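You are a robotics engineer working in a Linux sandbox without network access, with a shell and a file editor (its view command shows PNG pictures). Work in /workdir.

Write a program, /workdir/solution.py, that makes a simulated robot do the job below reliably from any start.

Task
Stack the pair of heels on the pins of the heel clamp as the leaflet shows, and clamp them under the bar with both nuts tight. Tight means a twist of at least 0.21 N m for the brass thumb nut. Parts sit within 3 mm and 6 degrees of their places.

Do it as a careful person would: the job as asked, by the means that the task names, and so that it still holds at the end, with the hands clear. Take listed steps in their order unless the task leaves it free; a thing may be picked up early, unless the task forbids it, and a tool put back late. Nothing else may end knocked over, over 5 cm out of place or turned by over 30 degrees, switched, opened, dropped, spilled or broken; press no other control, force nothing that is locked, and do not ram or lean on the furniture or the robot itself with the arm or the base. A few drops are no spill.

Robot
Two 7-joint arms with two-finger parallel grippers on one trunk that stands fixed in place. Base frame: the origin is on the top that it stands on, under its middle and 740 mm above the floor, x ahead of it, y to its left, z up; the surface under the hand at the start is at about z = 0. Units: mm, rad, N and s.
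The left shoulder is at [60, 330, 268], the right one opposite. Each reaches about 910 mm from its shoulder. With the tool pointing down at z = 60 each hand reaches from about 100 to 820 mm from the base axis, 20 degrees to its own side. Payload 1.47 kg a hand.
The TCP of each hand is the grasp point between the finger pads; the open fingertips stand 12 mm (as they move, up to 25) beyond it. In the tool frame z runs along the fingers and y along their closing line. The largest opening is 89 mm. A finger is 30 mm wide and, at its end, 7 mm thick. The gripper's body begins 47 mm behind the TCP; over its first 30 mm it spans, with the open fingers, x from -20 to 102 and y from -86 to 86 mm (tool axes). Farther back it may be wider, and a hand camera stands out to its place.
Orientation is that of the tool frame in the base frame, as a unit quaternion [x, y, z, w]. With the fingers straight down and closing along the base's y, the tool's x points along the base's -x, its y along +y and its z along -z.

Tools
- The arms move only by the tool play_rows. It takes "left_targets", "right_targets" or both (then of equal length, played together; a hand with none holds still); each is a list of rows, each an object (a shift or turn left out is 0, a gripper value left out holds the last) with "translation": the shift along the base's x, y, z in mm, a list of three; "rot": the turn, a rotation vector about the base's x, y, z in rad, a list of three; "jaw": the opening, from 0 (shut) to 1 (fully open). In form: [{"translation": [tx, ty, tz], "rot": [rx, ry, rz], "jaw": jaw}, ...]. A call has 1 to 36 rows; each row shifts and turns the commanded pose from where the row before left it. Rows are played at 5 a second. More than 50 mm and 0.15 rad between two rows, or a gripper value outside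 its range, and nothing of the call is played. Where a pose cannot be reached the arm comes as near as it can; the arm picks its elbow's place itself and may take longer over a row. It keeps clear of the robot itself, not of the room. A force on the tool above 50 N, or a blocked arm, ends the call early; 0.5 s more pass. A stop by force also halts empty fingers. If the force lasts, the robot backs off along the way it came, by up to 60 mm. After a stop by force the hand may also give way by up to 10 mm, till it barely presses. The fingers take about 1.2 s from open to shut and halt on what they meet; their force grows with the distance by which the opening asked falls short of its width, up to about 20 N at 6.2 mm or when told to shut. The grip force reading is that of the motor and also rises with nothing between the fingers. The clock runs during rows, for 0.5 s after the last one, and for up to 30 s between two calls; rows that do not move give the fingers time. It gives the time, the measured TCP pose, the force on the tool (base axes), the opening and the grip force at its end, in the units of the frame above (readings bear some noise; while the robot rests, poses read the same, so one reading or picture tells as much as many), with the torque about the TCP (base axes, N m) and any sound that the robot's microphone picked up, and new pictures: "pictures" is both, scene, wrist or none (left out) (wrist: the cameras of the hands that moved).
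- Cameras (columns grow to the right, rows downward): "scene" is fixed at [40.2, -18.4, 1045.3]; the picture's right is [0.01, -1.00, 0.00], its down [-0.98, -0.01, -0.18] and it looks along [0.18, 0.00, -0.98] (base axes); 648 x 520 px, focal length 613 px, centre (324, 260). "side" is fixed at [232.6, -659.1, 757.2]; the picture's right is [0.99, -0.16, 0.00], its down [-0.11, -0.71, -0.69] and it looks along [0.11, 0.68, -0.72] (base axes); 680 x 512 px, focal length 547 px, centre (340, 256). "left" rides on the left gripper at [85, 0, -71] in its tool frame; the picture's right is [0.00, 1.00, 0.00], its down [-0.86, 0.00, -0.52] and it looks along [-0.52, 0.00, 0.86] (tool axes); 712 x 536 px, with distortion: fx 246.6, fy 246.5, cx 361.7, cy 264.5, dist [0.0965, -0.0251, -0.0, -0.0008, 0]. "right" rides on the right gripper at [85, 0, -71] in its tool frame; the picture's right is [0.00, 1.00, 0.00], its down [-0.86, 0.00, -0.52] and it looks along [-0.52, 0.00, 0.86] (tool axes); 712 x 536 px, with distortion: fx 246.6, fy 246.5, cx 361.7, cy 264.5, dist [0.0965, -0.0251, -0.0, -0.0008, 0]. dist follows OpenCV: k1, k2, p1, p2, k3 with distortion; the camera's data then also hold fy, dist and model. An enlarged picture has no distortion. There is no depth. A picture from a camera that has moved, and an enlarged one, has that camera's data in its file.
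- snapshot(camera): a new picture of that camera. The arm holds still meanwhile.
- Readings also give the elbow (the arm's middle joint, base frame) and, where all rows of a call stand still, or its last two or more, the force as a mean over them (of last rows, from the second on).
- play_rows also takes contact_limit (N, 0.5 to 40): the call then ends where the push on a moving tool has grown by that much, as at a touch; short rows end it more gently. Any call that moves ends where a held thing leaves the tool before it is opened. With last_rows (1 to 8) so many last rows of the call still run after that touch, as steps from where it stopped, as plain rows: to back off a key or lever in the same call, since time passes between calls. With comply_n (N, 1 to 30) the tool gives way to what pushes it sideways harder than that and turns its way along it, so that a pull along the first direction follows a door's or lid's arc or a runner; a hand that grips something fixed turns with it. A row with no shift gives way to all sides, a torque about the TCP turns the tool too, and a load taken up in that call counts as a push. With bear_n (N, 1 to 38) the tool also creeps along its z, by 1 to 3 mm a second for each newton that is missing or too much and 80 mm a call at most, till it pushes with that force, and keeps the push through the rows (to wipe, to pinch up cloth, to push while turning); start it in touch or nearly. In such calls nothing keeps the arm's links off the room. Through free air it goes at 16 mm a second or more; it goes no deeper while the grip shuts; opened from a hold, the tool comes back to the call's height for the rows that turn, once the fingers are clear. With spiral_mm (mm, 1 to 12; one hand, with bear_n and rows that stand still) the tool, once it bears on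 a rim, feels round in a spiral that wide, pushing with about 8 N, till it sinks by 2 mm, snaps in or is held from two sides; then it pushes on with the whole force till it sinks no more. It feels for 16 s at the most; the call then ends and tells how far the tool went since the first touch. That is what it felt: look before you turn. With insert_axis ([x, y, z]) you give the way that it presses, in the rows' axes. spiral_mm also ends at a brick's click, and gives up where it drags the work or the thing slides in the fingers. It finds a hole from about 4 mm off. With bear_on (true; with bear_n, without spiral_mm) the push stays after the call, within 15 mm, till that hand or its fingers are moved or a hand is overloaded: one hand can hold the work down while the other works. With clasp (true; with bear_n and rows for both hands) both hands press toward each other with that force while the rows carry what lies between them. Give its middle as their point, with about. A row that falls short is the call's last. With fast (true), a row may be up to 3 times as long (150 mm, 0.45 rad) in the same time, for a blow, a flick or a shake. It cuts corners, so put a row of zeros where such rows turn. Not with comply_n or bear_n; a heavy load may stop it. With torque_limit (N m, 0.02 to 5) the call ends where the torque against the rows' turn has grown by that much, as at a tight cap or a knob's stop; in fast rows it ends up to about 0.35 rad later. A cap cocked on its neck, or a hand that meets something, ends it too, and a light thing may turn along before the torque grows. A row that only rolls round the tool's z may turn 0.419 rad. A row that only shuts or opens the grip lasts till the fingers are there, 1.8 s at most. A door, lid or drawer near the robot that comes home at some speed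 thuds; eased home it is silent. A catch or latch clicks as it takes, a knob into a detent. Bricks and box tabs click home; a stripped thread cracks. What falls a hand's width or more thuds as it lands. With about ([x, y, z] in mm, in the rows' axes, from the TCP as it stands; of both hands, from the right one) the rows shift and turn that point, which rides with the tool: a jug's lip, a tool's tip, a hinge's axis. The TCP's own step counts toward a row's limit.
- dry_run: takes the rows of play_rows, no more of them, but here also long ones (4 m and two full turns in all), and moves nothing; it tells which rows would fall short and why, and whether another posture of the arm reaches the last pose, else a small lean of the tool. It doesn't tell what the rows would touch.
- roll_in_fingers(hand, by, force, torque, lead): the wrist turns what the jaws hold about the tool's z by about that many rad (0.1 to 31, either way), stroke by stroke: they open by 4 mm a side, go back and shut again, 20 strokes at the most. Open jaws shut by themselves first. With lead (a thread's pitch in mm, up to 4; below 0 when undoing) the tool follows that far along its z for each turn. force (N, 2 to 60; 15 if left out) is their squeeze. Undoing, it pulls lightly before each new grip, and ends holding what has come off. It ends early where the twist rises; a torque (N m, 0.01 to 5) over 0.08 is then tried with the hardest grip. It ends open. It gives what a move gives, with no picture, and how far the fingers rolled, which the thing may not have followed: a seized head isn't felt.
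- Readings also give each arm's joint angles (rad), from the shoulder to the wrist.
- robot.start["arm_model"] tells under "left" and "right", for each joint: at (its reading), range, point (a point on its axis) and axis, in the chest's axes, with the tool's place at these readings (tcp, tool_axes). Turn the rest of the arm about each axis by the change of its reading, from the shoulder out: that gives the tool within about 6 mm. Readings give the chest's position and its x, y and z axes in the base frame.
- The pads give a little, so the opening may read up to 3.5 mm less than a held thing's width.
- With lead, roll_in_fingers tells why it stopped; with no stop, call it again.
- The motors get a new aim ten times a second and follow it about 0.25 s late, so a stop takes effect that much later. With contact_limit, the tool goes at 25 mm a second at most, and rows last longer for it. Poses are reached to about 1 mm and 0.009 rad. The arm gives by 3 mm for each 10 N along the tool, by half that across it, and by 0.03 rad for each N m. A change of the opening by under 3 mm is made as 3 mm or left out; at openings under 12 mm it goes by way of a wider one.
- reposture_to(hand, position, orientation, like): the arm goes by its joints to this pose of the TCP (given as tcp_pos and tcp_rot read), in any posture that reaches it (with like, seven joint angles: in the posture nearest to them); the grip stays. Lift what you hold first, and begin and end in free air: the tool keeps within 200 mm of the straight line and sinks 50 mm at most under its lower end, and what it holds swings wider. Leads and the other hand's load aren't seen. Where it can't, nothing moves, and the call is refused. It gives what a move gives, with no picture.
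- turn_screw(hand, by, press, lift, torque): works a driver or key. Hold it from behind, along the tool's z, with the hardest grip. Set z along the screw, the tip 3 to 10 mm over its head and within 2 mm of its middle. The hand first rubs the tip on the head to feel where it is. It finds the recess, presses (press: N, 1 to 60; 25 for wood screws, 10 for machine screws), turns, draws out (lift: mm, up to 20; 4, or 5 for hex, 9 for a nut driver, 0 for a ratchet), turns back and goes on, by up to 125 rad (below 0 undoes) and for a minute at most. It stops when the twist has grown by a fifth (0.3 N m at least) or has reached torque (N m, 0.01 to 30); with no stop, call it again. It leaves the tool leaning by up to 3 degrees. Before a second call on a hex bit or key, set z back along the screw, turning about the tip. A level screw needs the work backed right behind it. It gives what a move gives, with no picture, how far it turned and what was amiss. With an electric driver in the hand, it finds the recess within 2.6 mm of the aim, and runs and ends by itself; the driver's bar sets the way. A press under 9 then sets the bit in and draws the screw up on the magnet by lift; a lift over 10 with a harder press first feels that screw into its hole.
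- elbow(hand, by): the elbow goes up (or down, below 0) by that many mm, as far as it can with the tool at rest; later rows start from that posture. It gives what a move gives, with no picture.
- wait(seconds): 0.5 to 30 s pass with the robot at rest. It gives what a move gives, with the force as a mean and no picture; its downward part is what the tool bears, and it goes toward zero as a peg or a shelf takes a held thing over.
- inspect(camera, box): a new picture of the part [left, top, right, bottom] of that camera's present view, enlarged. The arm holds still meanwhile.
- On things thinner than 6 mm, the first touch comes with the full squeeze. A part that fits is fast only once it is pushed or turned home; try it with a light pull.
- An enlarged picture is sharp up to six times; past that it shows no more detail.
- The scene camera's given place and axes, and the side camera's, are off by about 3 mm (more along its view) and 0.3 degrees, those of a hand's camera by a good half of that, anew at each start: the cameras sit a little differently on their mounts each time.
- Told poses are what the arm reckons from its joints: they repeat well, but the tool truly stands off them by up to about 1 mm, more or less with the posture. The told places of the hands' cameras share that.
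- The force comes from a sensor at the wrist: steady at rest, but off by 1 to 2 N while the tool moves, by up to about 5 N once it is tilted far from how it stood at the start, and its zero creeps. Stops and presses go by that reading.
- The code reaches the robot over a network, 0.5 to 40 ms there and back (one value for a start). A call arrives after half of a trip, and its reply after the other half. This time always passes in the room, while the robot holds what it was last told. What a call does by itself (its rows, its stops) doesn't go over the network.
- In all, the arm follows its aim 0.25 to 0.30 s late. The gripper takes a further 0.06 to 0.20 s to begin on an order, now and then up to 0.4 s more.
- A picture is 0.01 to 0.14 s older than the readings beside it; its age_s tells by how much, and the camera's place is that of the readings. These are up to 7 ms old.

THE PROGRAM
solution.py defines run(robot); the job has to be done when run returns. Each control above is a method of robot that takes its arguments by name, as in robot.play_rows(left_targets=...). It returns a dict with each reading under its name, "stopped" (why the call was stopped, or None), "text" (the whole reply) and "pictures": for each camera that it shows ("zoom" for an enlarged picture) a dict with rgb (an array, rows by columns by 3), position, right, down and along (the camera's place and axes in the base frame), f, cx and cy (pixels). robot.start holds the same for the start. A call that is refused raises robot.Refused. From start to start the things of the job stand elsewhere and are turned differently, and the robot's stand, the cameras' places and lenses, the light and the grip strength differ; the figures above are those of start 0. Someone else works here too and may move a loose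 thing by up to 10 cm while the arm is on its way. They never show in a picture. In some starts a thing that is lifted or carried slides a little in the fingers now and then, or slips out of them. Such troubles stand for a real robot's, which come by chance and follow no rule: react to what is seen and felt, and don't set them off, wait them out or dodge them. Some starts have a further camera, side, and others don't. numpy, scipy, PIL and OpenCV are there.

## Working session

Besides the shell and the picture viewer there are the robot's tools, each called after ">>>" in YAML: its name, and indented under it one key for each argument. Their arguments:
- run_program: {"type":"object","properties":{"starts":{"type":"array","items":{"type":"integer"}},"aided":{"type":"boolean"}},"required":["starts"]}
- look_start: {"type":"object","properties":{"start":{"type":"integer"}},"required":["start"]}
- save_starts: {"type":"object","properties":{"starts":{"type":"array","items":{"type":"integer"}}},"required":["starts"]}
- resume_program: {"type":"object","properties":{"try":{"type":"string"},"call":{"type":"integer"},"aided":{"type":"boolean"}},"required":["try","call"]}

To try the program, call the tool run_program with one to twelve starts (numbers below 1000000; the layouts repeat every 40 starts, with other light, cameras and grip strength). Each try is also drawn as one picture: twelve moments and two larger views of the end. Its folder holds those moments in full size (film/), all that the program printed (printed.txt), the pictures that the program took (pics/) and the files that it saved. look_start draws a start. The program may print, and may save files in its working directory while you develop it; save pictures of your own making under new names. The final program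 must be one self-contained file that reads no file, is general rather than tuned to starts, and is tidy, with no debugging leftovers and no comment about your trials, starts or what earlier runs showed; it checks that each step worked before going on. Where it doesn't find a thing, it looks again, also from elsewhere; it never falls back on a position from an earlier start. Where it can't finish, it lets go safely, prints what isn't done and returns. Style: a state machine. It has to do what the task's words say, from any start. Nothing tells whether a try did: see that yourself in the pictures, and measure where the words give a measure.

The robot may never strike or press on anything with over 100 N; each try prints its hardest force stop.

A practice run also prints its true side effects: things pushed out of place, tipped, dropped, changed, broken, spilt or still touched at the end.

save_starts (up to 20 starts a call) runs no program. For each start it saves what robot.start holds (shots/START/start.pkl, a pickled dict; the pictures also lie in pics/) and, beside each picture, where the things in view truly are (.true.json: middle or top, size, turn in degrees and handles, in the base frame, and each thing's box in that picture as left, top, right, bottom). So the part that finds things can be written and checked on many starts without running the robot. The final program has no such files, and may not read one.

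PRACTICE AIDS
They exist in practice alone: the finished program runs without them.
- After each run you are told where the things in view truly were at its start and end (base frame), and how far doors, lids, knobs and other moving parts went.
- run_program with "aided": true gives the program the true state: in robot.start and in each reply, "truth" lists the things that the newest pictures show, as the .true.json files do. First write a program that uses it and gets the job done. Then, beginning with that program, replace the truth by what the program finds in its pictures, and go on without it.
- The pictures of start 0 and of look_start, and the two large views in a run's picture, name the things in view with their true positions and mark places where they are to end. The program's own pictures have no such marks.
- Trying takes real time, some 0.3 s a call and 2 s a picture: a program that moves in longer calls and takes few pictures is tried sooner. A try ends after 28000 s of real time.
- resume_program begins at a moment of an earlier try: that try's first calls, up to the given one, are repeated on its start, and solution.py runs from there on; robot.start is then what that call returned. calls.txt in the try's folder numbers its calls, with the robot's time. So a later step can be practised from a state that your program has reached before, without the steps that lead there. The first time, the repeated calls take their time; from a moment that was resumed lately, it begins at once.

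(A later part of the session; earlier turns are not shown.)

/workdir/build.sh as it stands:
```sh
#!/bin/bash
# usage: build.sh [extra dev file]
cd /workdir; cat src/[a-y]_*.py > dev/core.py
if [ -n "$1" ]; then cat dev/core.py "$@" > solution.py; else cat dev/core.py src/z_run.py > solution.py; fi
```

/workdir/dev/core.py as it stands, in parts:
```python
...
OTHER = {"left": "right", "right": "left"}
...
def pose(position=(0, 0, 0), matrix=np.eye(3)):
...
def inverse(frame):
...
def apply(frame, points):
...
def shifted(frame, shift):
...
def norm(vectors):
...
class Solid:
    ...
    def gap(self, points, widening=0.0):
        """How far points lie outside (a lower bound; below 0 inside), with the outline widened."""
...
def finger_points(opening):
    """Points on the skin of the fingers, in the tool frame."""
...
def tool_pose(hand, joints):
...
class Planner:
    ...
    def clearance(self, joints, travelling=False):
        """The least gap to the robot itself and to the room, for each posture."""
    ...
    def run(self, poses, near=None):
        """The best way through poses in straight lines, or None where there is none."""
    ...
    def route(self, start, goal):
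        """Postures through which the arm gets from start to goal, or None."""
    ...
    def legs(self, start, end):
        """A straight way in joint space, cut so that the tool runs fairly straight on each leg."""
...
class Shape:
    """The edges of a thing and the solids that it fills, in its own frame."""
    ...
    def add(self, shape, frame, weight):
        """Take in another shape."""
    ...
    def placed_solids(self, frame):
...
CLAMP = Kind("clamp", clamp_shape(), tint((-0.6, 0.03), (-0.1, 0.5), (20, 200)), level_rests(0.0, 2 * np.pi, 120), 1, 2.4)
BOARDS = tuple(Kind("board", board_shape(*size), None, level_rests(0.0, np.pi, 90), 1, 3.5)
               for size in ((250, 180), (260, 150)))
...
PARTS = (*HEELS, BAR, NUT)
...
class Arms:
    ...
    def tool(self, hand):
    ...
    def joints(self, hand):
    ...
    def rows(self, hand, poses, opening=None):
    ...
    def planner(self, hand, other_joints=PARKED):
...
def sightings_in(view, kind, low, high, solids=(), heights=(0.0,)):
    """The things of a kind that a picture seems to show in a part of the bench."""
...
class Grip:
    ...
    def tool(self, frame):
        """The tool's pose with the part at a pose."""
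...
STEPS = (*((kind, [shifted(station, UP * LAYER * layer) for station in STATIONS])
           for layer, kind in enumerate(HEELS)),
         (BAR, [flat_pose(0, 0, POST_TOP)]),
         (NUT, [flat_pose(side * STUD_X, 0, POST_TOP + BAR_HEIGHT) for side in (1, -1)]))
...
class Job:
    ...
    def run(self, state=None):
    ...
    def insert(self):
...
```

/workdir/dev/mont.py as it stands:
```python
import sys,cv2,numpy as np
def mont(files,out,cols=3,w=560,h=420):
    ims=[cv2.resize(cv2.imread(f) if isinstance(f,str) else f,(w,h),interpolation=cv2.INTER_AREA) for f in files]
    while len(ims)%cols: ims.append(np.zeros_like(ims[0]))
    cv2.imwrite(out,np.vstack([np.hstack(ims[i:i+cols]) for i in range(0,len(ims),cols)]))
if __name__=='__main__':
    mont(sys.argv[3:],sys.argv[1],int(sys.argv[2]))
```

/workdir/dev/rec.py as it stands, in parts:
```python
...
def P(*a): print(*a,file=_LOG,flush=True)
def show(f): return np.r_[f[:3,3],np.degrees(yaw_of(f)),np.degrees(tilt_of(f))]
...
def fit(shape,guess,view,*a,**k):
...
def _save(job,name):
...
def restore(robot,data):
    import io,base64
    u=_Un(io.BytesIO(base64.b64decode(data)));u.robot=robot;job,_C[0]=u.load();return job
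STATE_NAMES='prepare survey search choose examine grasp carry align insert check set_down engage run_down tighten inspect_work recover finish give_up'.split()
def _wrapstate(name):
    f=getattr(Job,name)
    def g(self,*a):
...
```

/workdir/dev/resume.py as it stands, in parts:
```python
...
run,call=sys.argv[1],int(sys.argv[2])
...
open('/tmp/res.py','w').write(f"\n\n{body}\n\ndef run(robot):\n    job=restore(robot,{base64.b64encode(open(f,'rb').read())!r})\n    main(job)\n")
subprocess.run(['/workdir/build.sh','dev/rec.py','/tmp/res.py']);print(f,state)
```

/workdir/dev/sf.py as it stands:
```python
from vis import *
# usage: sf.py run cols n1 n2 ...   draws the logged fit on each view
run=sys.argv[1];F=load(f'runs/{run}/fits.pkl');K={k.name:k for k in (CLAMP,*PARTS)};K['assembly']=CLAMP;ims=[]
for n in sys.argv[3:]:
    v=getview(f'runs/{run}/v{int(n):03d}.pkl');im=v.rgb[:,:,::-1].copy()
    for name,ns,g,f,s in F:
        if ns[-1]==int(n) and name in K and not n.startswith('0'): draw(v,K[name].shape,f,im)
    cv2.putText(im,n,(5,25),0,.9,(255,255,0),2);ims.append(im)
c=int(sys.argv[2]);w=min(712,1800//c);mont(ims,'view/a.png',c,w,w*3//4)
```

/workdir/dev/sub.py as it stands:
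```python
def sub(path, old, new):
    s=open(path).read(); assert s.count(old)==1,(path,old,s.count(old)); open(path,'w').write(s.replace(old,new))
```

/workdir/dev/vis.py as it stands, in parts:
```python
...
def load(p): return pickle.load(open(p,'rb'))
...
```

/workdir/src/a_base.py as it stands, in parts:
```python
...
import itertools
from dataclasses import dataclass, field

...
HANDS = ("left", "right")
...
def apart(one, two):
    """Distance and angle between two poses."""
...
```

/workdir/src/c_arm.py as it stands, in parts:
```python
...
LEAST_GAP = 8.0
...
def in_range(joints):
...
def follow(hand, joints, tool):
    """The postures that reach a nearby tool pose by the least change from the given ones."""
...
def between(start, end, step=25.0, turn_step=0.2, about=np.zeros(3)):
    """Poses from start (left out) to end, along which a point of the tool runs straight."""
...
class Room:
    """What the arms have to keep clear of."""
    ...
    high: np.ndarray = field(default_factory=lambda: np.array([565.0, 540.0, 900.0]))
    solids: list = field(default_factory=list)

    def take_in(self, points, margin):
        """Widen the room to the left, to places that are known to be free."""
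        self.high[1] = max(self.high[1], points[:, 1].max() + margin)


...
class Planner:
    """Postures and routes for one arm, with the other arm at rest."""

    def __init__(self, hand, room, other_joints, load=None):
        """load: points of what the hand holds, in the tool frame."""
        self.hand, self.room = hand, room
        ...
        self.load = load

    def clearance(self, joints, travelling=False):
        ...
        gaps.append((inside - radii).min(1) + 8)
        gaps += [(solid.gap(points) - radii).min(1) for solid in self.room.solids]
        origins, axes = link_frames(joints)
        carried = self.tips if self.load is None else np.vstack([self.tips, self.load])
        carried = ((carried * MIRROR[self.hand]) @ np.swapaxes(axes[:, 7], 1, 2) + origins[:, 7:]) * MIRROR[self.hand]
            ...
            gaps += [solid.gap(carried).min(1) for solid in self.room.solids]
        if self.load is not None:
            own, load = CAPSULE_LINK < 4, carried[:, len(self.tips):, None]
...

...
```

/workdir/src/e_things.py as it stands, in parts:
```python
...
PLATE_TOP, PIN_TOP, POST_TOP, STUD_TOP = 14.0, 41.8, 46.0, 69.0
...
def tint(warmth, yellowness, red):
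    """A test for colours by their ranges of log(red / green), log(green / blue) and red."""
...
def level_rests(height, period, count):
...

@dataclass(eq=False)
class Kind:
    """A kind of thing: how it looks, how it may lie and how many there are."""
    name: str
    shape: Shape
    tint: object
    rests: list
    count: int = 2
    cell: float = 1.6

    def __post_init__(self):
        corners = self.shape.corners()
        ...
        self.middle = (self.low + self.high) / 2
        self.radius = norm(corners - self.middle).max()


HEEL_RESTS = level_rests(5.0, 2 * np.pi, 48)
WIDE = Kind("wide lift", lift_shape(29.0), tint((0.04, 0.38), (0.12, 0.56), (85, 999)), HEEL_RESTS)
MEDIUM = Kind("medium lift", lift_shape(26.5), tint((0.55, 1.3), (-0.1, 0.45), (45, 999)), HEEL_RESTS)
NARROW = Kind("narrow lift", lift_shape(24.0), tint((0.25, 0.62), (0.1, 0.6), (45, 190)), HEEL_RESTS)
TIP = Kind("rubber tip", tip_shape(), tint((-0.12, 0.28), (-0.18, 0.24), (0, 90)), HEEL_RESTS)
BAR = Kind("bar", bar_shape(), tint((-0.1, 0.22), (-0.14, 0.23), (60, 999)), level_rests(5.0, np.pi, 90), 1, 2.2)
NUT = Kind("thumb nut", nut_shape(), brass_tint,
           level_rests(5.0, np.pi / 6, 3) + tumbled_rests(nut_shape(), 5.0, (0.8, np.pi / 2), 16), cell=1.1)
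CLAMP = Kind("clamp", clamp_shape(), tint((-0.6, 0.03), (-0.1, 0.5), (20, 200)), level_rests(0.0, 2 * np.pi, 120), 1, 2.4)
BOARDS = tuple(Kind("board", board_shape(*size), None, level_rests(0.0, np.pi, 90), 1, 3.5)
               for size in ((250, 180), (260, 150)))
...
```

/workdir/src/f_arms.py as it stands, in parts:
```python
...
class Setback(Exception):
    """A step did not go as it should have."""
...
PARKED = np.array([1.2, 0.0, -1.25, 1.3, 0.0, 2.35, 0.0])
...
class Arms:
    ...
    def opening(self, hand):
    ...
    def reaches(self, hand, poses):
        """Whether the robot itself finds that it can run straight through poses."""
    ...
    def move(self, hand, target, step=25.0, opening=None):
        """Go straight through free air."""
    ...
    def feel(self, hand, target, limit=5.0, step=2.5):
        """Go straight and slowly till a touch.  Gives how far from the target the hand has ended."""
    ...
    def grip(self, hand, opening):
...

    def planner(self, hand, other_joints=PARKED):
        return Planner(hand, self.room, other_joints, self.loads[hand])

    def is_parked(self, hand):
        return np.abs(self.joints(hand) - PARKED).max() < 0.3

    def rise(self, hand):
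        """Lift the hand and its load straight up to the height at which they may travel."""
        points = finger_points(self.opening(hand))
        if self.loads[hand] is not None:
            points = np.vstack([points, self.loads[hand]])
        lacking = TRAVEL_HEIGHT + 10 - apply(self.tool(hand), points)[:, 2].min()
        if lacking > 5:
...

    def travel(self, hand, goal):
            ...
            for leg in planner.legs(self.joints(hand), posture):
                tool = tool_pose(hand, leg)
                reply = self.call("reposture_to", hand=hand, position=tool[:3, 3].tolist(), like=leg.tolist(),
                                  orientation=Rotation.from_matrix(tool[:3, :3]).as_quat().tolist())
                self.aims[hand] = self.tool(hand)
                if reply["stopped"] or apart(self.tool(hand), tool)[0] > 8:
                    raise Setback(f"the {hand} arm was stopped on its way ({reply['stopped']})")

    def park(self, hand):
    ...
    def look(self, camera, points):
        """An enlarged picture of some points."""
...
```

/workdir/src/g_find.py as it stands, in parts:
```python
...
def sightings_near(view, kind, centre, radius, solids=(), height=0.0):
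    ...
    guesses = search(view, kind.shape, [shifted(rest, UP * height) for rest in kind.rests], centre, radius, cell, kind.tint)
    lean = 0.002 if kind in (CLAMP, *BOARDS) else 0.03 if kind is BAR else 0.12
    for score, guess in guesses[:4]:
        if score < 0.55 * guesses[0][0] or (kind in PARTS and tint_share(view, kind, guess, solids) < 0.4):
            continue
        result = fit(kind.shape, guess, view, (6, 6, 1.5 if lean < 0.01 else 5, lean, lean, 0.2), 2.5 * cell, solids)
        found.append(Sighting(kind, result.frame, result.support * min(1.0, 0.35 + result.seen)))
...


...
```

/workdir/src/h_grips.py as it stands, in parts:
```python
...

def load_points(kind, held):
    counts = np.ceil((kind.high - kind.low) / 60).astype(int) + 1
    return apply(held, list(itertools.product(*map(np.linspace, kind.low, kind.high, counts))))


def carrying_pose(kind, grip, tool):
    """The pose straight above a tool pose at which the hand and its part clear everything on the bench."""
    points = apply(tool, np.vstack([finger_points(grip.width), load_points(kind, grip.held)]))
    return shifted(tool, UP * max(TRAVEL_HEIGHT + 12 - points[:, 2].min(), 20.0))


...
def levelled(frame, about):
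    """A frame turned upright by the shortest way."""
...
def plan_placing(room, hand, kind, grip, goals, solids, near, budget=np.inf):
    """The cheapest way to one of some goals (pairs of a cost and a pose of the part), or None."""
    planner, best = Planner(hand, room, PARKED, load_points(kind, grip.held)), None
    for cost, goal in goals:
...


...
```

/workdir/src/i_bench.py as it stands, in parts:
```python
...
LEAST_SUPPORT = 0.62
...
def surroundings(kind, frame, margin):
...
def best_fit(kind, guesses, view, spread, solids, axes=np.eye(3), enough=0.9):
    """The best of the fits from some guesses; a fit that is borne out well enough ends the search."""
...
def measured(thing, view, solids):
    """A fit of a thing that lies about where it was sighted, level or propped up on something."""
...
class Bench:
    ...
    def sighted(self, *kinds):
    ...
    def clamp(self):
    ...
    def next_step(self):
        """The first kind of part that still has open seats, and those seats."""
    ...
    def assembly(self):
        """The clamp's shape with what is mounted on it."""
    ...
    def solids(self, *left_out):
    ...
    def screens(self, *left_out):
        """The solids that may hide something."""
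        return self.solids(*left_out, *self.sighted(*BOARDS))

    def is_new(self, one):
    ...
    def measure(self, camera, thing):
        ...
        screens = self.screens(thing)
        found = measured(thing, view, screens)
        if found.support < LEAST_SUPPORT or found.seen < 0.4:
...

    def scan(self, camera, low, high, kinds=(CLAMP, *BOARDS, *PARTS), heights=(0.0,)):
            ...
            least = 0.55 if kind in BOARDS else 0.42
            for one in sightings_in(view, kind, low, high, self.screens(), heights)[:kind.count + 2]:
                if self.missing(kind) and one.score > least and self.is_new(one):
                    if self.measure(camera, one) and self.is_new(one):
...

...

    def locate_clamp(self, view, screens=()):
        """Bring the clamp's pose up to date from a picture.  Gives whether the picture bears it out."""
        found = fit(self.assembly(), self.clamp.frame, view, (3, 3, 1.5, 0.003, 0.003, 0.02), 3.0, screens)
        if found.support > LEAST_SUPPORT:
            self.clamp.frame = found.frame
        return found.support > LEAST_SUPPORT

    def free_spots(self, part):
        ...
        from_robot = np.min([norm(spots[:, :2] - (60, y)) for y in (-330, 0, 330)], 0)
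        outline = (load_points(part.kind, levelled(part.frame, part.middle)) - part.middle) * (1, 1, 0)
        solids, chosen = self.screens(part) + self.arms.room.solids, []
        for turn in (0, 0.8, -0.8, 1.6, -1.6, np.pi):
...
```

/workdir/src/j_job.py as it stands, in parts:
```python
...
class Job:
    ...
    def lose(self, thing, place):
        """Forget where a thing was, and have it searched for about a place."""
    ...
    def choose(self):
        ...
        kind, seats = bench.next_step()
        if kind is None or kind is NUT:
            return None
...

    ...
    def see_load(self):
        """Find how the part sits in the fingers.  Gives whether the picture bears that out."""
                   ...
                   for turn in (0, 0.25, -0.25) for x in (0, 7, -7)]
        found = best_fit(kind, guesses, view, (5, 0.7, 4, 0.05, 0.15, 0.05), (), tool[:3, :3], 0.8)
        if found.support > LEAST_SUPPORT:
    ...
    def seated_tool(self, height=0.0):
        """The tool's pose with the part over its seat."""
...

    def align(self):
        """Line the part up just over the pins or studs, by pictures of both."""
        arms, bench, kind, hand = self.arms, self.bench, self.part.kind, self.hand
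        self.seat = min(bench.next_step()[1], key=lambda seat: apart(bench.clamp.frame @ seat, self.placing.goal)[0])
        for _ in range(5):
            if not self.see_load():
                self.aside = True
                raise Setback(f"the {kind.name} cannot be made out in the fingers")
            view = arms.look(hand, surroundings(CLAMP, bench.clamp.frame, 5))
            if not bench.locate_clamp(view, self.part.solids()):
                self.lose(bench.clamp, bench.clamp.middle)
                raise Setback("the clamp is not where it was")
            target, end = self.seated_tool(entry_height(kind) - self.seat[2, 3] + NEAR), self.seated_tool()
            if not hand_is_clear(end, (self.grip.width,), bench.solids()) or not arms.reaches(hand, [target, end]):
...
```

```bash
cd /workdir && sed -n 75,110p runs/012_start4/log.txt | cut -c1-160; ls runs/012_start4 | head -40 | tr '\n' ' '; grep -n "reposture" runs/012_start4/calls.txt | sed -n 14,22p | cut -c1-400
cat > dev/st.py <<'E'
from vis import *
import core,io
_NAMED={'kind:'+k.name+str(i):k for i,k in enumerate((CLAMP,*BOARDS,*PARTS))}
_NAMED.update({f'seat{i}{j}':s for i,(k,ss) in enumerate(STEPS) for j,s in enumerate(ss)})
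class _Un(pickle.Unpickler):
    def persistent_load(s,k): return None if k=='robot' else getattr(core,k[6:]) if k.startswith('class:') else _NAMED[k]
def state(run,call,name='*'):
    f=sorted(glob.glob(f'/workdir/runs/{run}/s{call:04d}_{name}.pkl'))[0]
    return _Un(open(f,'rb')).load()[0]
E
cat > /tmp/t.py <<'E'
import sys;sys.path.insert(0,'/workdir/dev')
from st import *
j=state('012_start4',64,'recover');a=j.arms
q=a.joints('right');g=j.placing.run.first
print(q,g,a.joints('left'))
p=a.planner('right',a.joints('left'));r=p.route(q,g)
for x in r:
    for l in p.legs(q,x): print(l,tool_pose('right',l)[:3,3],p.clearance(np.linspace(q,l,10),True));print(np.array([tool_pose('right',x)[:3,3] for x in np.linspace(q,l,6)]));q=l
E
python /tmp/t.py
```

```text
   c64 t111.1 repo r   -> [453.4, 2.0, 201.6] F[0.7, 1.0, 0.8] T[-0.16, 0.12, -0.04] o54.8 g27.0 
   refused reposture_to was refused: it found no way there; nothing moved
!! Setback reposture_to was refused: it found no way there; nothing moved
== recover c64 t111.1 cpu47 wide lift 
== carry c64 t111.1 cpu47 wide lift 
   refused reposture_to was refused: it found no way there; nothing moved
!! Setback reposture_to was refused: it found no way there; nothing moved
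== recover c64 t111.1 cpu48 wide lift 
== carry c64 t111.1 cpu48 wide lift 
   refused reposture_to was refused: it found no way there; nothing moved
!! Setback reposture_to was refused: it found no way there; nothing moved
== recover c64 t111.1 cpu48 wide lift 
== carry c64 t111.1 cpu48 wide lift 
   refused reposture_to was refused: it found no way there; nothing moved
!! Setback reposture_to was refused: it found no way there; nothing moved
== recover c64 t111.1 cpu48 wide lift 
== carry c64 t111.1 cpu48 wide lift 
   refused reposture_to was refused: it found no way there; nothing moved
!! Setback reposture_to was refused: it found no way there; nothing moved
== recover c64 t111.1 cpu49 wide lift 
== carry c64 t111.1 cpu49 wide lift 
   refused reposture_to was refused: it found no way there; nothing moved
!! Setback reposture_to was refused: it found no way there; nothing moved
== recover c64 t111.1 cpu49 wide lift 
== carry c64 t111.1 cpu49 wide lift 
   refused reposture_to was refused: it found no way there; nothing moved
!! Setback reposture_to was refused: it found no way there; nothing moved
== recover c64 t111.1 cpu49 wide lift 
== carry c64 t111.1 cpu49 wide lift 
   refused reposture_to was refused: it found no way there; nothing moved
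!! Setback reposture_to was refused: it found no way there; nothing moved
== recover c64 t111.1 cpu50 wide lift 
== carry c64 t111.1 cpu50 wide lift 
   refused reposture_to was refused: it found no way there; nothing moved
!! Setback reposture_to was refused: it found no way there; nothing moved
== recover c64 t111.1 cpu50 wide lift 
calls.txt film film.png fits.pkl log.txt pics printed.txt s0000_prepare.pkl s0002_survey.pkl s0027_choose.pkl s0027_examine.pkl s0034_grasp.pkl s0039_carry.pkl s0040_align.pkl s0045_insert.pkl s0049_check.pkl s0050_choose.pkl s0050_examine.pkl s0058_grasp.pkl s0063_carry.pkl s0064_carry.pkl s0064_recover.pkl solution.py v001.pkl v002.pkl v003.pkl v004.pkl v005.pkl v006.pkl v007.pkl v008.pkl v009.pkl v010.pkl v011.pkl v012.pkl v013.pkl v014.pkl v015.pkl v016.pkl v017.pkl 68:68 111.1 s reposture_to
[ 0.83 -0.02 -0.34  2.41 -1.5  -0.14  1.76] [-0.58 -0.08 -0.13  2.7  -2.77 -0.96  0.41] [ 1.04 -0.01 -1.09  1.3  -0.    2.35  0.  ]
[ 0.12 -0.05 -0.23  2.55 -2.13 -0.67  1.08] [ 378.5  -183.3   150.38] [48.79 36.6  33.69 32.92 34.31 37.89 43.69 51.74 48.18 44.51]
[[ 453.16    2.13  200.95]
 [ 453.09  -35.26  190.29]
 [ 445.23  -73.39  178.98]
 [ 429.86 -111.39  167.91]
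 [ 407.4  -148.33  158.07]
 [ 378.5  -183.3   150.38]]
[-0.58 -0.08 -0.13  2.7  -2.77 -0.96  0.41] [ 202.54 -331.58  122.98] [44.51 37.16 30.8  25.57 21.5  18.58 16.78 16.07 16.43 17.79]
[[ 378.5  -183.3   150.38]
 [ 352.07 -222.11  139.22]
 [ 320.32 -256.96  130.59]
 [ 284.12 -287.16  124.84]
 [ 244.49 -312.15  122.25]
 [ 202.54 -331.58  122.98]]
```

```bash
cd /workdir && cat > /tmp/e1.py <<'E'
def main(job):
    a=job.arms;h='right';g=job.placing.run.first
    for it in range(8):
        q=a.joints(h)
        if np.abs(q-g).max()<0.05:break
        for f in (1,0.5,0.25,0.12,0.06):
            leg=q+(g-q)*f;tool=tool_pose(h,leg)
            try:
                a.call("reposture_to", hand=h, position=tool[:3, 3].tolist(), like=leg.tolist(), orientation=Rotation.from_matrix(tool[:3, :3]).as_quat().tolist())
                print('ok',f,leg,a.joints(h));break
            except Setback as e: print('refused',f,leg)
        else:
            a.aims[h]=a.tool(h)
            leg=q+(g-q)*0.2
            print(a.robot.dry_run(right_targets=a.rows(h,[tool_pose(h,leg)]))['text'][:300]);break
E
python dev/resume.py 012_start4 64 /tmp/e1.py; sed -n 64,70p runs/012_start4/calls.txt
```

```text
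/workdir/runs/012_start4/s0064_carry.pkl carry
64 103.1 s play_rows
65 105.0 s play_rows
66 105.7 s play_rows
67 107.9 s play_rows
68 111.1 s reposture_to
```

>>> resume_program:
  try: "012_start4"
  call: 68

```text
start 4: the program ran to its end; ended at 114 s after 4 calls; force stops 0; side effects: hl wide0 is still touched; picture: runs/013_start4/film.png
truly, at the start (base frame, mm): heel clamp middle [197.0, -286.0, 32.0], turned 100.0 degrees; wide heel lift middle [206.0, -86.0, 12.0], turned -83.0 degrees; wide heel lift middle [377.0, 36.0, 12.0], turned 153.0 degrees; medium heel lift middle [405.0, -63.0, 12.0], turned -3.0 degrees; medium heel lift middle [293.0, 6.0, 12.0], turned -98.0 degrees; narrow heel lift middle [308.0, -89.0, 12.0], turned -16.0 degrees; narrow heel lift middle [172.0, 11.0, 12.0], turned 90.0 degrees; rubber heel tip middle [106.0, -495.0, 4.0], turned 127.0 degrees; rubber heel tip middle [284.0, -479.0, 12.0], turned -160.0 degrees; clamp bar middle [321.0, -587.0, 13.0], turned -177.0 degrees; brass thumb nut middle [347.0, -515.0, 17.0], turned -94.0 degrees; brass thumb nut middle [401.0, -493.0, 17.0], turned -90.0 degrees; lift board middle [293.0, -40.0, 4.0], turned -90.0 degrees; heel leaflet middle [543.0, -290.0, 133.0], turned -90.0 degrees; clamp parts board middle [293.0, -530.0, 4.0], turned -90.0 degrees
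truly, at the end (base frame, mm): heel clamp middle [197.0, -286.0, 32.0], turned 100.0 degrees; wide heel lift middle [202.0, -329.0, 100.0], turned 100.0 degrees; wide heel lift middle [186.0, -243.0, 18.0], turned 100.0 degrees; medium heel lift middle [405.0, -63.0, 12.0], turned -3.0 degrees; medium heel lift middle [293.0, 6.0, 12.0], turned -98.0 degrees; narrow heel lift middle [308.0, -89.0, 12.0], turned -16.0 degrees; narrow heel lift middle [172.0, 11.0, 12.0], turned 89.0 degrees; rubber heel tip middle [106.0, -495.0, 4.0], turned 127.0 degrees; rubber heel tip middle [284.0, -479.0, 12.0], turned -160.0 degrees; clamp bar middle [321.0, -587.0, 13.0], turned -177.0 degrees; brass thumb nut middle [347.0, -515.0, 17.0], turned -94.0 degrees; brass thumb nut middle [401.0, -493.0, 17.0], turned -90.0 degrees; clamp parts board middle [293.0, -530.0, 4.0], turned -90.0 degrees; lift board middle [293.0, -40.0, 4.0], turned -90.0 degrees; heel leaflet middle [543.0, -290.0, 133.0], turned -90.0 degrees
refused 1 [-0.58 -0.08 -0.13  2.7  -2.77 -0.96  0.41]
refused 0.5 [ 0.12 -0.05 -0.23  2.55 -2.13 -0.55  1.08]
ok 0.25 [ 0.47 -0.04 -0.29  2.48 -1.82 -0.34  1.42] [ 0.66 -0.04 -0.47  2.48 -1.83 -0.34  1.43]
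ok 1 [-0.58 -0.08 -0.13  2.7  -2.77 -0.96  0.41] [-0.55 -0.08 -0.15  2.7  -2.77 -0.95  0.41]
```

```bash
cd /workdir && cat > /tmp/ed.py <<'E'
import sys;sys.path.insert(0,'/workdir/dev')
from sub import sub
# ---- kinds: variants, tints
e='src/e_things.py'
sub(e,'tint((0.04, 0.38), (0.12, 0.56), (85, 999))','tint((0.04, 0.38), (0.12, 0.56), (40, 999))')
sub(e,'tint((0.55, 1.3), (-0.1, 0.45), (45, 999))','tint((0.5, 1.3), (-0.1, 0.45), (25, 999))')
sub(e,'tint((0.25, 0.62), (0.1, 0.6), (45, 190))','tint((0.25, 0.62), (0.1, 0.6), (25, 190))')
sub(e,'tint((-0.1, 0.22), (-0.14, 0.23), (60, 999))','tint((-0.1, 0.22), (-0.14, 0.23), (40, 999))')
sub(e,'''@dataclass(eq=False)
class Kind:
    """A kind of thing: how it looks, how it may lie and how many there are."""
    name: str
    shape: Shape
    tint: object
    rests: list
    count: int = 2
    cell: float = 1.6
''','''@dataclass(eq=False)
class Kind:
    """A kind of thing: how it looks, how it may lie and how many there are."""
    name: str
    shape: Shape
    tint: object
    rests: list
    count: int = 2
    cell: float = 1.6       # the step in which pictures are searched for it
    lean: float = 0.12      # how far it may well lean out of its resting pose
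''')
sub(e,'level_rests(5.0, np.pi, 90), 1, 2.2)','level_rests(5.0, np.pi, 90), 1, 2.2, 0.03)')
sub(e,'level_rests(0.0, 2 * np.pi, 120), 1, 2.4)','level_rests(0.0, 2 * np.pi, 120), 1, 2.4, 0.002)')
sub(e,'level_rests(0.0, np.pi, 90), 1, 3.5)','level_rests(0.0, np.pi, 90), 1, 3.5, 0.002)')
sub('src/a_base.py','import dataclass, field','import dataclass, field, replace')
g='src/g_find.py'
sub(g,'''    lean = 0.002 if kind in (CLAMP, *BOARDS) else 0.03 if kind is BAR else 0.12
''','''    spread = (6, 6, 5 if kind in PARTS else 1.5, kind.lean, kind.lean, 0.2)
''')
sub(g,'''(6, 6, 1.5 if lean < 0.01 else 5, lean, lean, 0.2), 2.5 * cell''','''spread, 2.5 * cell''')
# ---- arms
f='src/f_arms.py'
sub(f,'''                tool = tool_pose(hand, leg)
                reply = self.call("reposture_to", hand=hand, position=tool[:3, 3].tolist(), like=leg.tolist(),
                                  orientation=Rotation.from_matrix(tool[:3, :3]).as_quat().tolist())
                self.aims[hand] = self.tool(hand)
                if reply["stopped"] or apart(self.tool(hand), tool)[0] > 8:
                    raise Setback(f"the {hand} arm was stopped on its way ({reply['stopped']})")
''','''                self.swing(hand, leg)

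    def swing(self, hand, goal, halvings=3):
        """Go straight in joint space; a way that the robot refuses is tried in halves."""
        tool = tool_pose(hand, goal)
        try:
            reply = self.call("reposture_to", hand=hand, position=tool[:3, 3].tolist(), like=goal.tolist(),
                              orientation=Rotation.from_matrix(tool[:3, :3]).as_quat().tolist())
        except Setback:
            if not halvings:
                self.room.refused[hand].append(goal)
                raise
            self.swing(hand, (self.joints(hand) + goal) / 2, halvings - 1)
            self.swing(hand, goal, halvings - 1)
            return
        self.aims[hand] = self.tool(hand)
        if reply["stopped"] or apart(self.tool(hand), tool)[0] > 8:
            raise Setback(f"the {hand} arm was stopped on its way ({reply['stopped']})")
''')
c='src/c_arm.py'
sub(c,'''    solids: list = field(default_factory=list)

    def take_in''','''    solids: list = field(default_factory=list)
    refused: dict = field(default_factory=lambda: {hand: [] for hand in HANDS})     # postures, by hand

    def take_in''')
sub(c,'''        gaps += [(solid.gap(points) - radii).min(1) for solid in self.room.solids]
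''','''        gaps += [(solid.gap(points) - radii).min(1) for solid in self.room.solids]
        gaps += [100 * np.abs(joints - posture).max(1) for posture in self.room.refused[self.hand]]
''')
E
python /tmp/ed.py && grep -n "loads" src/*.py | cut -c1-170
```

```text
src/c_arm.py:33:TRAVEL_HEIGHT = 84.0    # fingers and loads travel above everything on the bench
src/f_arms.py:26:        self.loads = {hand: None for hand in HANDS}
src/f_arms.py:89:        return Planner(hand, self.room, other_joints, self.loads[hand])
src/f_arms.py:97:        if self.loads[hand] is not None:
src/f_arms.py:98:            points = np.vstack([points, self.loads[hand]])
src/i_bench.py:134:        hands = [hand for hand in HANDS if arms.loads[hand] is not None] or HANDS
src/i_bench.py:161:            if self.arms.loads[hand] is None:
src/j_job.py:164:        arms.loads[hand] = load_points(part.kind, grip.held)
src/j_job.py:197:            arms.loads[self.hand] = load_points(kind, self.grip.held)
src/j_job.py:206:        self.grip = arms.loads[self.hand] = None
src/j_job.py:275:            self.grip = arms.loads[self.hand] = None
```

```bash
cd /workdir && cat > /tmp/ed.py <<'E'
import sys;sys.path.insert(0,'/workdir/dev')
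from sub import sub
f='src/f_arms.py'
sub(f,'''        self.loads = {hand: None for hand in HANDS}
''','''        self.loads = {}         # by hand: the kind of part that it holds, and that part's pose in the tool frame
''')
sub(f,'''    def planner(self, hand, other_joints=PARKED):
        return Planner(hand, self.room, other_joints, self.loads[hand])
''','''    def load_points(self, hand):
        return self.loads[hand][0].points(self.loads[hand][1]) if hand in self.loads else np.zeros((0, 3))

    def load_solids(self):
        return [solid for hand, (kind, held) in self.loads.items()
                for solid in kind.shape.placed_solids(self.tool(hand) @ held)]

    def planner(self, hand, other_joints=PARKED):
        return Planner(hand, self.room, other_joints, self.load_points(hand))
''')
sub(f,'''        points = finger_points(self.opening(hand))
        if self.loads[hand] is not None:
            points = np.vstack([points, self.loads[hand]])
''','''        points = np.vstack([finger_points(self.opening(hand)), self.load_points(hand)])
''')
c='src/c_arm.py'
sub(c,'other_joints, load=None):','other_joints, load=np.zeros((0, 3))):')
sub(c,'carried = self.tips if self.load is None else np.vstack([self.tips, self.load])','carried = np.vstack([self.tips, self.load])')
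sub(c,'if self.load is not None:','if len(self.load):')
e='src/e_things.py'
sub(e,'''        self.radius = norm(corners - self.middle).max()
''','''        self.radius = norm(corners - self.middle).max()

    def points(self, frame):
        """Points all over the box about a thing at a pose."""
        counts = np.ceil((self.high - self.low) / 60).astype(int) + 1
        return apply(frame, list(itertools.product(*map(np.linspace, self.low, self.high, counts))))

    def squeezed(self, direction, share):
        """The same thing shortened to a share along a direction."""
        squeeze = pose(matrix=np.eye(3) - (1 - share) * np.outer(direction, direction))
        return replace(self, shape=Shape().add(self.shape, squeeze, 1.0))
''')
h='src/h_grips.py'
sub(h,'''def load_points(kind, held):
    counts = np.ceil((kind.high - kind.low) / 60).astype(int) + 1
    return apply(held, list(itertools.product(*map(np.linspace, kind.low, kind.high, counts))))


''','')
sub(h,'load_points(kind, grip.held)]))','kind.points(grip.held)]))')
sub(h,'PARKED, load_points(kind, grip.held))','PARKED, kind.points(grip.held))')
i='src/i_bench.py'
sub(i,'''        return self.solids(*left_out, *self.sighted(*BOARDS))
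''','''        return self.solids(*left_out, *self.sighted(*BOARDS)) + self.arms.load_solids()

    def model(self, kind):
        """A kind of thing as it looks by now."""
        return replace(CLAMP, shape=self.assembly()) if kind is CLAMP else kind
''')
sub(i,'found = measured(thing, view, screens)','found = measured(replace(thing, kind=self.model(thing.kind)), view, screens)')
sub(i,'''            for one in sightings_in(view, kind, low, high, self.screens(), heights)[:kind.count + 2]:
''','''            for one in sightings_in(view, self.model(kind), low, high, self.screens(), heights)[:kind.count + 2]:
                one.kind = kind
''')
sub(i,'hands = [hand for hand in HANDS if arms.loads[hand] is not None] or HANDS','hands = list(arms.loads) or HANDS')
sub(i,'if self.arms.loads[hand] is None:','if hand not in self.arms.loads:')
sub(i,'''    def locate_clamp(self, view, screens=()):
        """Bring the clamp's pose up to date from a picture.  Gives whether the picture bears it out."""
        found = fit(self.assembly(), self.clamp.frame, view, (3, 3, 1.5, 0.003, 0.003, 0.02), 3.0, screens)
        if found.support > LEAST_SUPPORT:
            self.clamp.frame = found.frame
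        return found.support > LEAST_SUPPORT
''','''    def locate_clamp(self, camera):
        """Bring the clamp's pose up to date from a close picture.  Gives whether the picture bears it out."""
        view = self.arms.look(camera, surroundings(CLAMP, self.clamp.frame, 5))
        found = fit(self.assembly(), self.clamp.frame, view, (3, 3, 1.5, 0.003, 0.003, 0.02), 3.0,
                    self.screens(self.clamp))
        if found.support < LEAST_SUPPORT or found.seen < 0.4:
            return False
        self.clamp.frame = found.frame
        return True
''')
sub(i,'''(load_points(part.kind, levelled(part.frame, part.middle)) - part.middle)''','''(part.kind.points(levelled(part.frame, part.middle)) - part.middle)''')
sub(i,'''solids, chosen = self.screens(part) + self.arms.room.solids, []''','''solids, chosen = self.solids(part, *self.sighted(*BOARDS)) + self.arms.room.solids, []''')
j='src/j_job.py'
sub(j,'''        arms.loads[hand] = load_points(part.kind, grip.held)
''','''        arms.loads[hand] = part.kind, grip.held
''')
sub(j,'''        found = best_fit(kind, guesses, view,''','''        model = kind.squeezed(grip.held[1, :3], arms.opening(self.hand) / grip.width) if kind is TIP else kind
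        found = best_fit(model, guesses, view,''')
sub(j,'''            arms.loads[self.hand] = load_points(kind, self.grip.held)
''','''            arms.loads[self.hand] = kind, self.grip.held
''')
sub(j,'''        self.grip = arms.loads[self.hand] = None
        part.failed''','''        self.grip, arms.loads = None, {}
        part.failed''')
sub(j,'''            self.grip = arms.loads[self.hand] = None
''','''            self.grip, arms.loads = None, {}
''')
sub(j,'''    def align(self):
        """Line the part up just over the pins or studs, by pictures of both."""
        arms, bench, kind, hand = self.arms, self.bench, self.part.kind, self.hand
        self.seat = min(bench.next_step()[1], key=lambda seat: apart(bench.clamp.frame @ seat, self.placing.goal)[0])
        for _ in range(5):
            if not self.see_load():
                self.aside = True
                raise Setback(f"the {kind.name} cannot be made out in the fingers")
            view = arms.look(hand, surroundings(CLAMP, bench.clamp.frame, 5))
            if not bench.locate_clamp(view, self.part.solids()):
                self.lose(bench.clamp, bench.clamp.middle)
                raise Setback("the clamp is not where it was")
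''','''    def see_clamp(self):
        """Find the clamp exactly; where the load hides it, from either side."""
        arms, bench, hand = self.arms, self.bench, self.hand
        if bench.locate_clamp(hand):
            return
        start = arms.aims[hand]
        sides = [shifted(start, bench.clamp.frame[:3, 1] * way) for way in (50, -50)]
        for side in sorted(sides, key=lambda side: -side[0, 3]):
            if arms.can_move(hand, side):
                arms.move(hand, side)
                found = bench.locate_clamp(hand)
                arms.move(hand, start)
                if found:
                    return
        self.lose(bench.clamp, bench.clamp.middle)
        raise Setback("the clamp is not where it was")

    def align(self):
        """Line the part up just over the pins or studs, by pictures of both."""
        arms, bench, kind, hand = self.arms, self.bench, self.part.kind, self.hand
        self.seat = min(bench.next_step()[1], key=lambda seat: apart(bench.clamp.frame @ seat, self.placing.goal)[0])
        for attempt in range(5):
            if not self.see_load():
                self.aside = True
                raise Setback(f"the {kind.name} cannot be made out in the fingers")
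            if attempt == 0:
                self.see_clamp()
            else:
                bench.locate_clamp(hand)
''')
sub(j,"if kind is None or kind is NUT:","if kind is None:")
sub(f,'''    def is_parked(self, hand):''','''    def can_move(self, hand, target):
        """Whether the arm can take the tool straight to a pose, clear of the robot and the room."""
        planner, joints = self.planner(hand, self.joints(OTHER[hand])), self.joints(hand)[None]
        for step in between(self.aims[hand], target):
            joints, reached = follow(hand, joints, step)
            if not (reached & in_range(joints) & (planner.clearance(joints) >= LEAST_GAP))[0]:
                return False
        return self.reaches(hand, [target])

    def is_parked(self, hand):''')
# dev: restore older pickles
sub('dev/rec.py','''job,_C[0]=u.load();return job''','''job,_C[0]=u.load()
    job.arms.room.__dict__.setdefault('refused',{h:[] for h in HANDS})
    job.arms.loads={h:v for h,v in job.arms.loads.items() if v is not None}
    return job''')
sub('dev/resume.py','print(f,state)','''
t=[l for l in open(f'/workdir/runs/{run}/log.txt') if l.startswith(f'== {state} c{call} ')][-1].split()[3][1:]
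print(f,state,'calls at that time:',[l.strip() for l in open(f'/workdir/runs/{run}/calls.txt') if l.split()[1]==t])''')
E
python /tmp/ed.py && cat > /tmp/e2.py <<'E'
def main(job):
    a=job.arms
    def insert():
        h=job.hand
        a.move(h, job.seated_tool(STUD_TOP - job.seat[2, 3] + 3))
        a.feel(h, job.seated_tool(5), 4.0, 1.0)
        P('nut bottom',show(inverse(job.bench.clamp.frame)@a.tool(h)@job.grip.held))
        a.look(h,surroundings(NUT,a.tool(h)@job.grip.held,20))
        _save(job,'engage');P(f"== engage c{_C[0]} t{a.readings['time_s']}")
        return None
    job.insert=insert
    state=job.choose
    while state is not insert: state=state()
    del job.insert
    insert()
E
sed -i 's/    job.insert=insert/    Job.insert=staticmethod(insert)/; /del job.insert/d' /tmp/e2.py; python dev/resume.py 012_start24 344 /tmp/e2.py
```

```text
/workdir/runs/012_start24/s0344_choose.pkl choose calls at that time: ['384 452.7 s play_rows', '385 452.7 s inspect']
```

>>> resume_program:
  try: "012_start24"
  call: 385

```text
start 24: the program ran to its end; ended at 484 s after 27 calls; force stops 0; side effects: hl nut0 is still touched; picture: runs/014_start24/film.png
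truly, at the start (base frame, mm): heel clamp middle [296.0, 58.0, 32.0], turned 173.0 degrees; wide heel lift middle [171.0, 188.0, 12.0], turned 35.0 degrees; wide heel lift middle [376.0, 328.0, 12.0], turned 52.0 degrees; medium heel lift middle [364.0, 220.0, 12.0], turned -92.0 degrees; medium heel lift middle [261.0, 295.0, 12.0], turned 97.0 degrees; narrow heel lift middle [292.0, 200.0, 12.0], turned -98.0 degrees; narrow heel lift middle [170.0, 303.0, 12.0], turned -9.0 degrees; rubber heel tip middle [147.0, -99.0, 4.0], turned -143.0 degrees; rubber heel tip middle [262.0, -207.0, 12.0], turned -162.0 degrees; clamp bar middle [382.0, -300.0, 13.0], turned 15.0 degrees; brass thumb nut middle [188.0, -255.0, 17.0], turned -111.0 degrees; brass thumb nut middle [401.0, -191.0, 17.0], turned -90.0 degrees; heel leaflet middle [543.0, 10.0, 133.0], turned -90.0 degrees; clamp parts board middle [293.0, -228.0, 4.0], turned -90.0 degrees; lift board middle [274.0, 261.0, 4.0], turned -87.0 degrees
truly, at the end (base frame, mm): heel clamp middle [296.0, 59.0, 32.0], turned 173.0 degrees; wide heel lift middle [339.0, 50.0, 18.0], turned 173.0 degrees; wide heel lift middle [252.0, 60.0, 18.0], turned 173.0 degrees; medium heel lift middle [339.0, 51.0, 26.0], turned 173.0 degrees; medium heel lift middle [252.0, 62.0, 26.0], turned 173.0 degrees; narrow heel lift middle [339.0, 52.0, 34.0], turned 173.0 degrees; narrow heel lift middle [252.0, 64.0, 34.0], turned 173.0 degrees; rubber heel tip middle [339.0, 54.0, 42.0], turned 172.0 degrees; rubber heel tip middle [252.0, 64.0, 42.0], turned 174.0 degrees; clamp bar middle [295.0, 59.0, 51.0], turned 173.0 degrees; brass thumb nut middle [191.0, 72.0, 72.0], turned 173.0 degrees; brass thumb nut middle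 [401.0, -191.0, 17.0], turned -90.0 degrees; lift board middle [274.0, 261.0, 4.0], turned -87.0 degrees; clamp parts board middle [293.0, -228.0, 4.0], turned -90.0 degrees; heel leaflet middle [543.0, 10.0, 133.0], turned -90.0 degrees
```

```bash
cd /workdir && cut -c1-230 runs/014_start24/log.txt; ls runs/014_start24 | tr '\n' ' '; python dev/sf.py 014_start24 3 2 3 4 5 6 7
```

```text
== choose c344 t452.7 cpu1 bar 
== examine c344 t452.7 cpu3 thumb nut left grip0.0 cost1.4
   c345 t456.4 repo r   -> [356.1, -20.8, 286.2] F[0.3, 0.5, 0.2] T[-0.09, 0.03, 0.0] o32.5 g0.0 
   c346 t458.5 repo r   -> [367.3, -345.9, 474.8] F[-0.1, 0.4, 0.3] T[-0.05, -0.03, 0.02] o32.5 g0.2 
   c347 t460.4 repo l   -> [252.7, -117.6, 309.3] F[0.0, -0.1, -0.3] T[0.02, 0.01, -0.03] o56.0 g0.0 
   c348 t461.9 repo l   -> [189.4, -255.2, 136.2] F[-0.6, 0.4, -0.5] T[-0.07, -0.09, -0.02] o56.0 g0.0 
   c349 t463.0 play l n1 d[0. 0. 0.] r[0. 0. 0.] jaw43  -> [189.2, -254.9, 135.7] F[-0.1, 0.4, -0.4] T[-0.06, -0.01, -0.01] o43.1 g0.0 
   fit thumb nut v[1] [ 188.04 -256.64    8.84    8.91    0.19] sup0.88 seen1.00 moved[ 0.23 -3.36 -0.91] 1.2
   c351 t464.9 play l n3 d[ -1.22  -1.6  -63.14] r[-0.6 -0.6  0.8]  -> [188.3, -256.6, 73.5] F[0.0, 0.3, -0.4] T[-0.05, 0.01, -0.02] o43.1 g0.0 
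   fit thumb nut v[2] [ 187.73 -256.75    8.3     8.5     0.17] sup0.82 seen1.00 moved[-0.3  -0.11 -0.54] 0.4
== grasp c352 t464.9 cpu5 thumb nut 
   c353 t466.5 play l n1 d[-0.44 -0.13 -4.54] r[ 0.  -0.1 -0.4]  -> [188.1, -256.7, 68.5] F[0.0, 0.1, -0.5] T[-0.01, 0.01, -0.03] o43.1 g0.1 
   c354 t469.4 play l n12 d[  0.    0.1 -34. ] r[ 0. -0. -0.] {'contact_limit': 5.0} -> [187.9, -256.8, 35.4] F[0.0, 0.1, -0.2] T[-0.02, 0.0, -0.02] o43.1 g0.0 
   c355 t470.8 play l n1 d[0. 0. 0.] r[0. 0. 0.] jaw0  -> [187.8, -256.6, 35.1] F[-0.2, 0.3, -0.3] T[-0.04, -0.01, -0.02] o27.9 g28.1 
   c356 t471.6 play l n1 d[ 0.  0. 10.] r[ 0. -0. -0.]  -> [187.7, -256.1, 44.5] F[-0.4, -0.2, -0.9] T[0.02, -0.05, -0.03] o27.9 g27.9 
   c357 t473.5 play l n7 d[-0.   -0.23 77.75] r[ 0. -0. -0.]  -> [188.3, -256.4, 122.7] F[0.1, 0.4, -1.3] T[-0.06, 0.01, -0.04] o27.9 g27.7 
== carry c357 t473.5 cpu5 thumb nut 
   c358 t475.5 repo r   -> [367.5, -345.0, 474.5] F[0.1, 0.4, 0.3] T[-0.05, -0.01, 0.02] o32.5 g0.0 
   c359 t478.2 repo l   -> [191.4, 70.3, 122.0] F[0.1, 0.6, -1.0] T[-0.09, 0.02, -0.02] o27.9 g28.1 
== align c359 t478.2 cpu5 thumb nut 
   fit thumb nut v[3] [192.28  70.54  95.34 -75.71   0.41] sup0.88 seen0.73 moved[ 0.73  0.17 -0.43] 8.5
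   fit assembly v[4] [295.79  58.22  -0.16 172.98   0.14] sup0.65 seen0.45 moved[-0.11  0.73 -0.04] 0.15
   c362 t479.6 play l n2 d[-0.91  0.57  0.7 ] r[-0.4 -0.2  8.7]  -> [190.4, 71.1, 122.9] F[0.0, 0.1, -1.2] T[-0.02, 0.01, -0.02] o27.9 g27.5 
   c363 t480.6 play l n2 d[  0.     0.   -22.46] r[0. 0. 0.]  -> [190.6, 71.0, 99.7] F[0.2, 0.2, -0.9] T[-0.03, 0.03, -0.01] o27.9 g28.1 
   fit thumb nut v[5] [191.41  71.14  72.92 -67.68   0.38] sup0.84 seen0.82 moved[-0.07  0.04 -0.12] 0.8
   fit assembly v[6] [295.82  58.05  -0.04 172.95   0.17] sup0.73 seen0.34 moved[ 0.03 -0.17  0.11] 0.06
   c366 t481.7 play l n1 d[ 0.21 -0.08 -1.87] r[0.1 0.3 0.7]  -> [190.5, 70.9, 98.2] F[0.0, 0.1, -1.2] T[-0.01, 0.0, -0.03] o27.9 g27.8 
   c367 t484.1 play l n11 d[  0.   0. -11.] r[ 0. -0.  0.] {'contact_limit': 4.0} -> [190.3, 71.5, 90.5] F[0.0, -0.8, -3.4] T[-0.05, -0.06, -0.04] o27.9 g27.8 stopped in row 9 (left hand): the force on the tool changed by as much 
nut bottom [105.62  -0.59  64.13 119.92   0.37]
== engage c368 t484.1
calls.txt film film.png fits.pkl log.txt pics printed.txt s0344_choose.pkl s0344_examine.pkl s0352_grasp.pkl s0357_carry.pkl s0359_align.pkl s0368_engage.pkl solution.py v001.pkl v002.pkl v003.pkl v004.pkl v005.pkl v006.pkl v007.pkl 
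```

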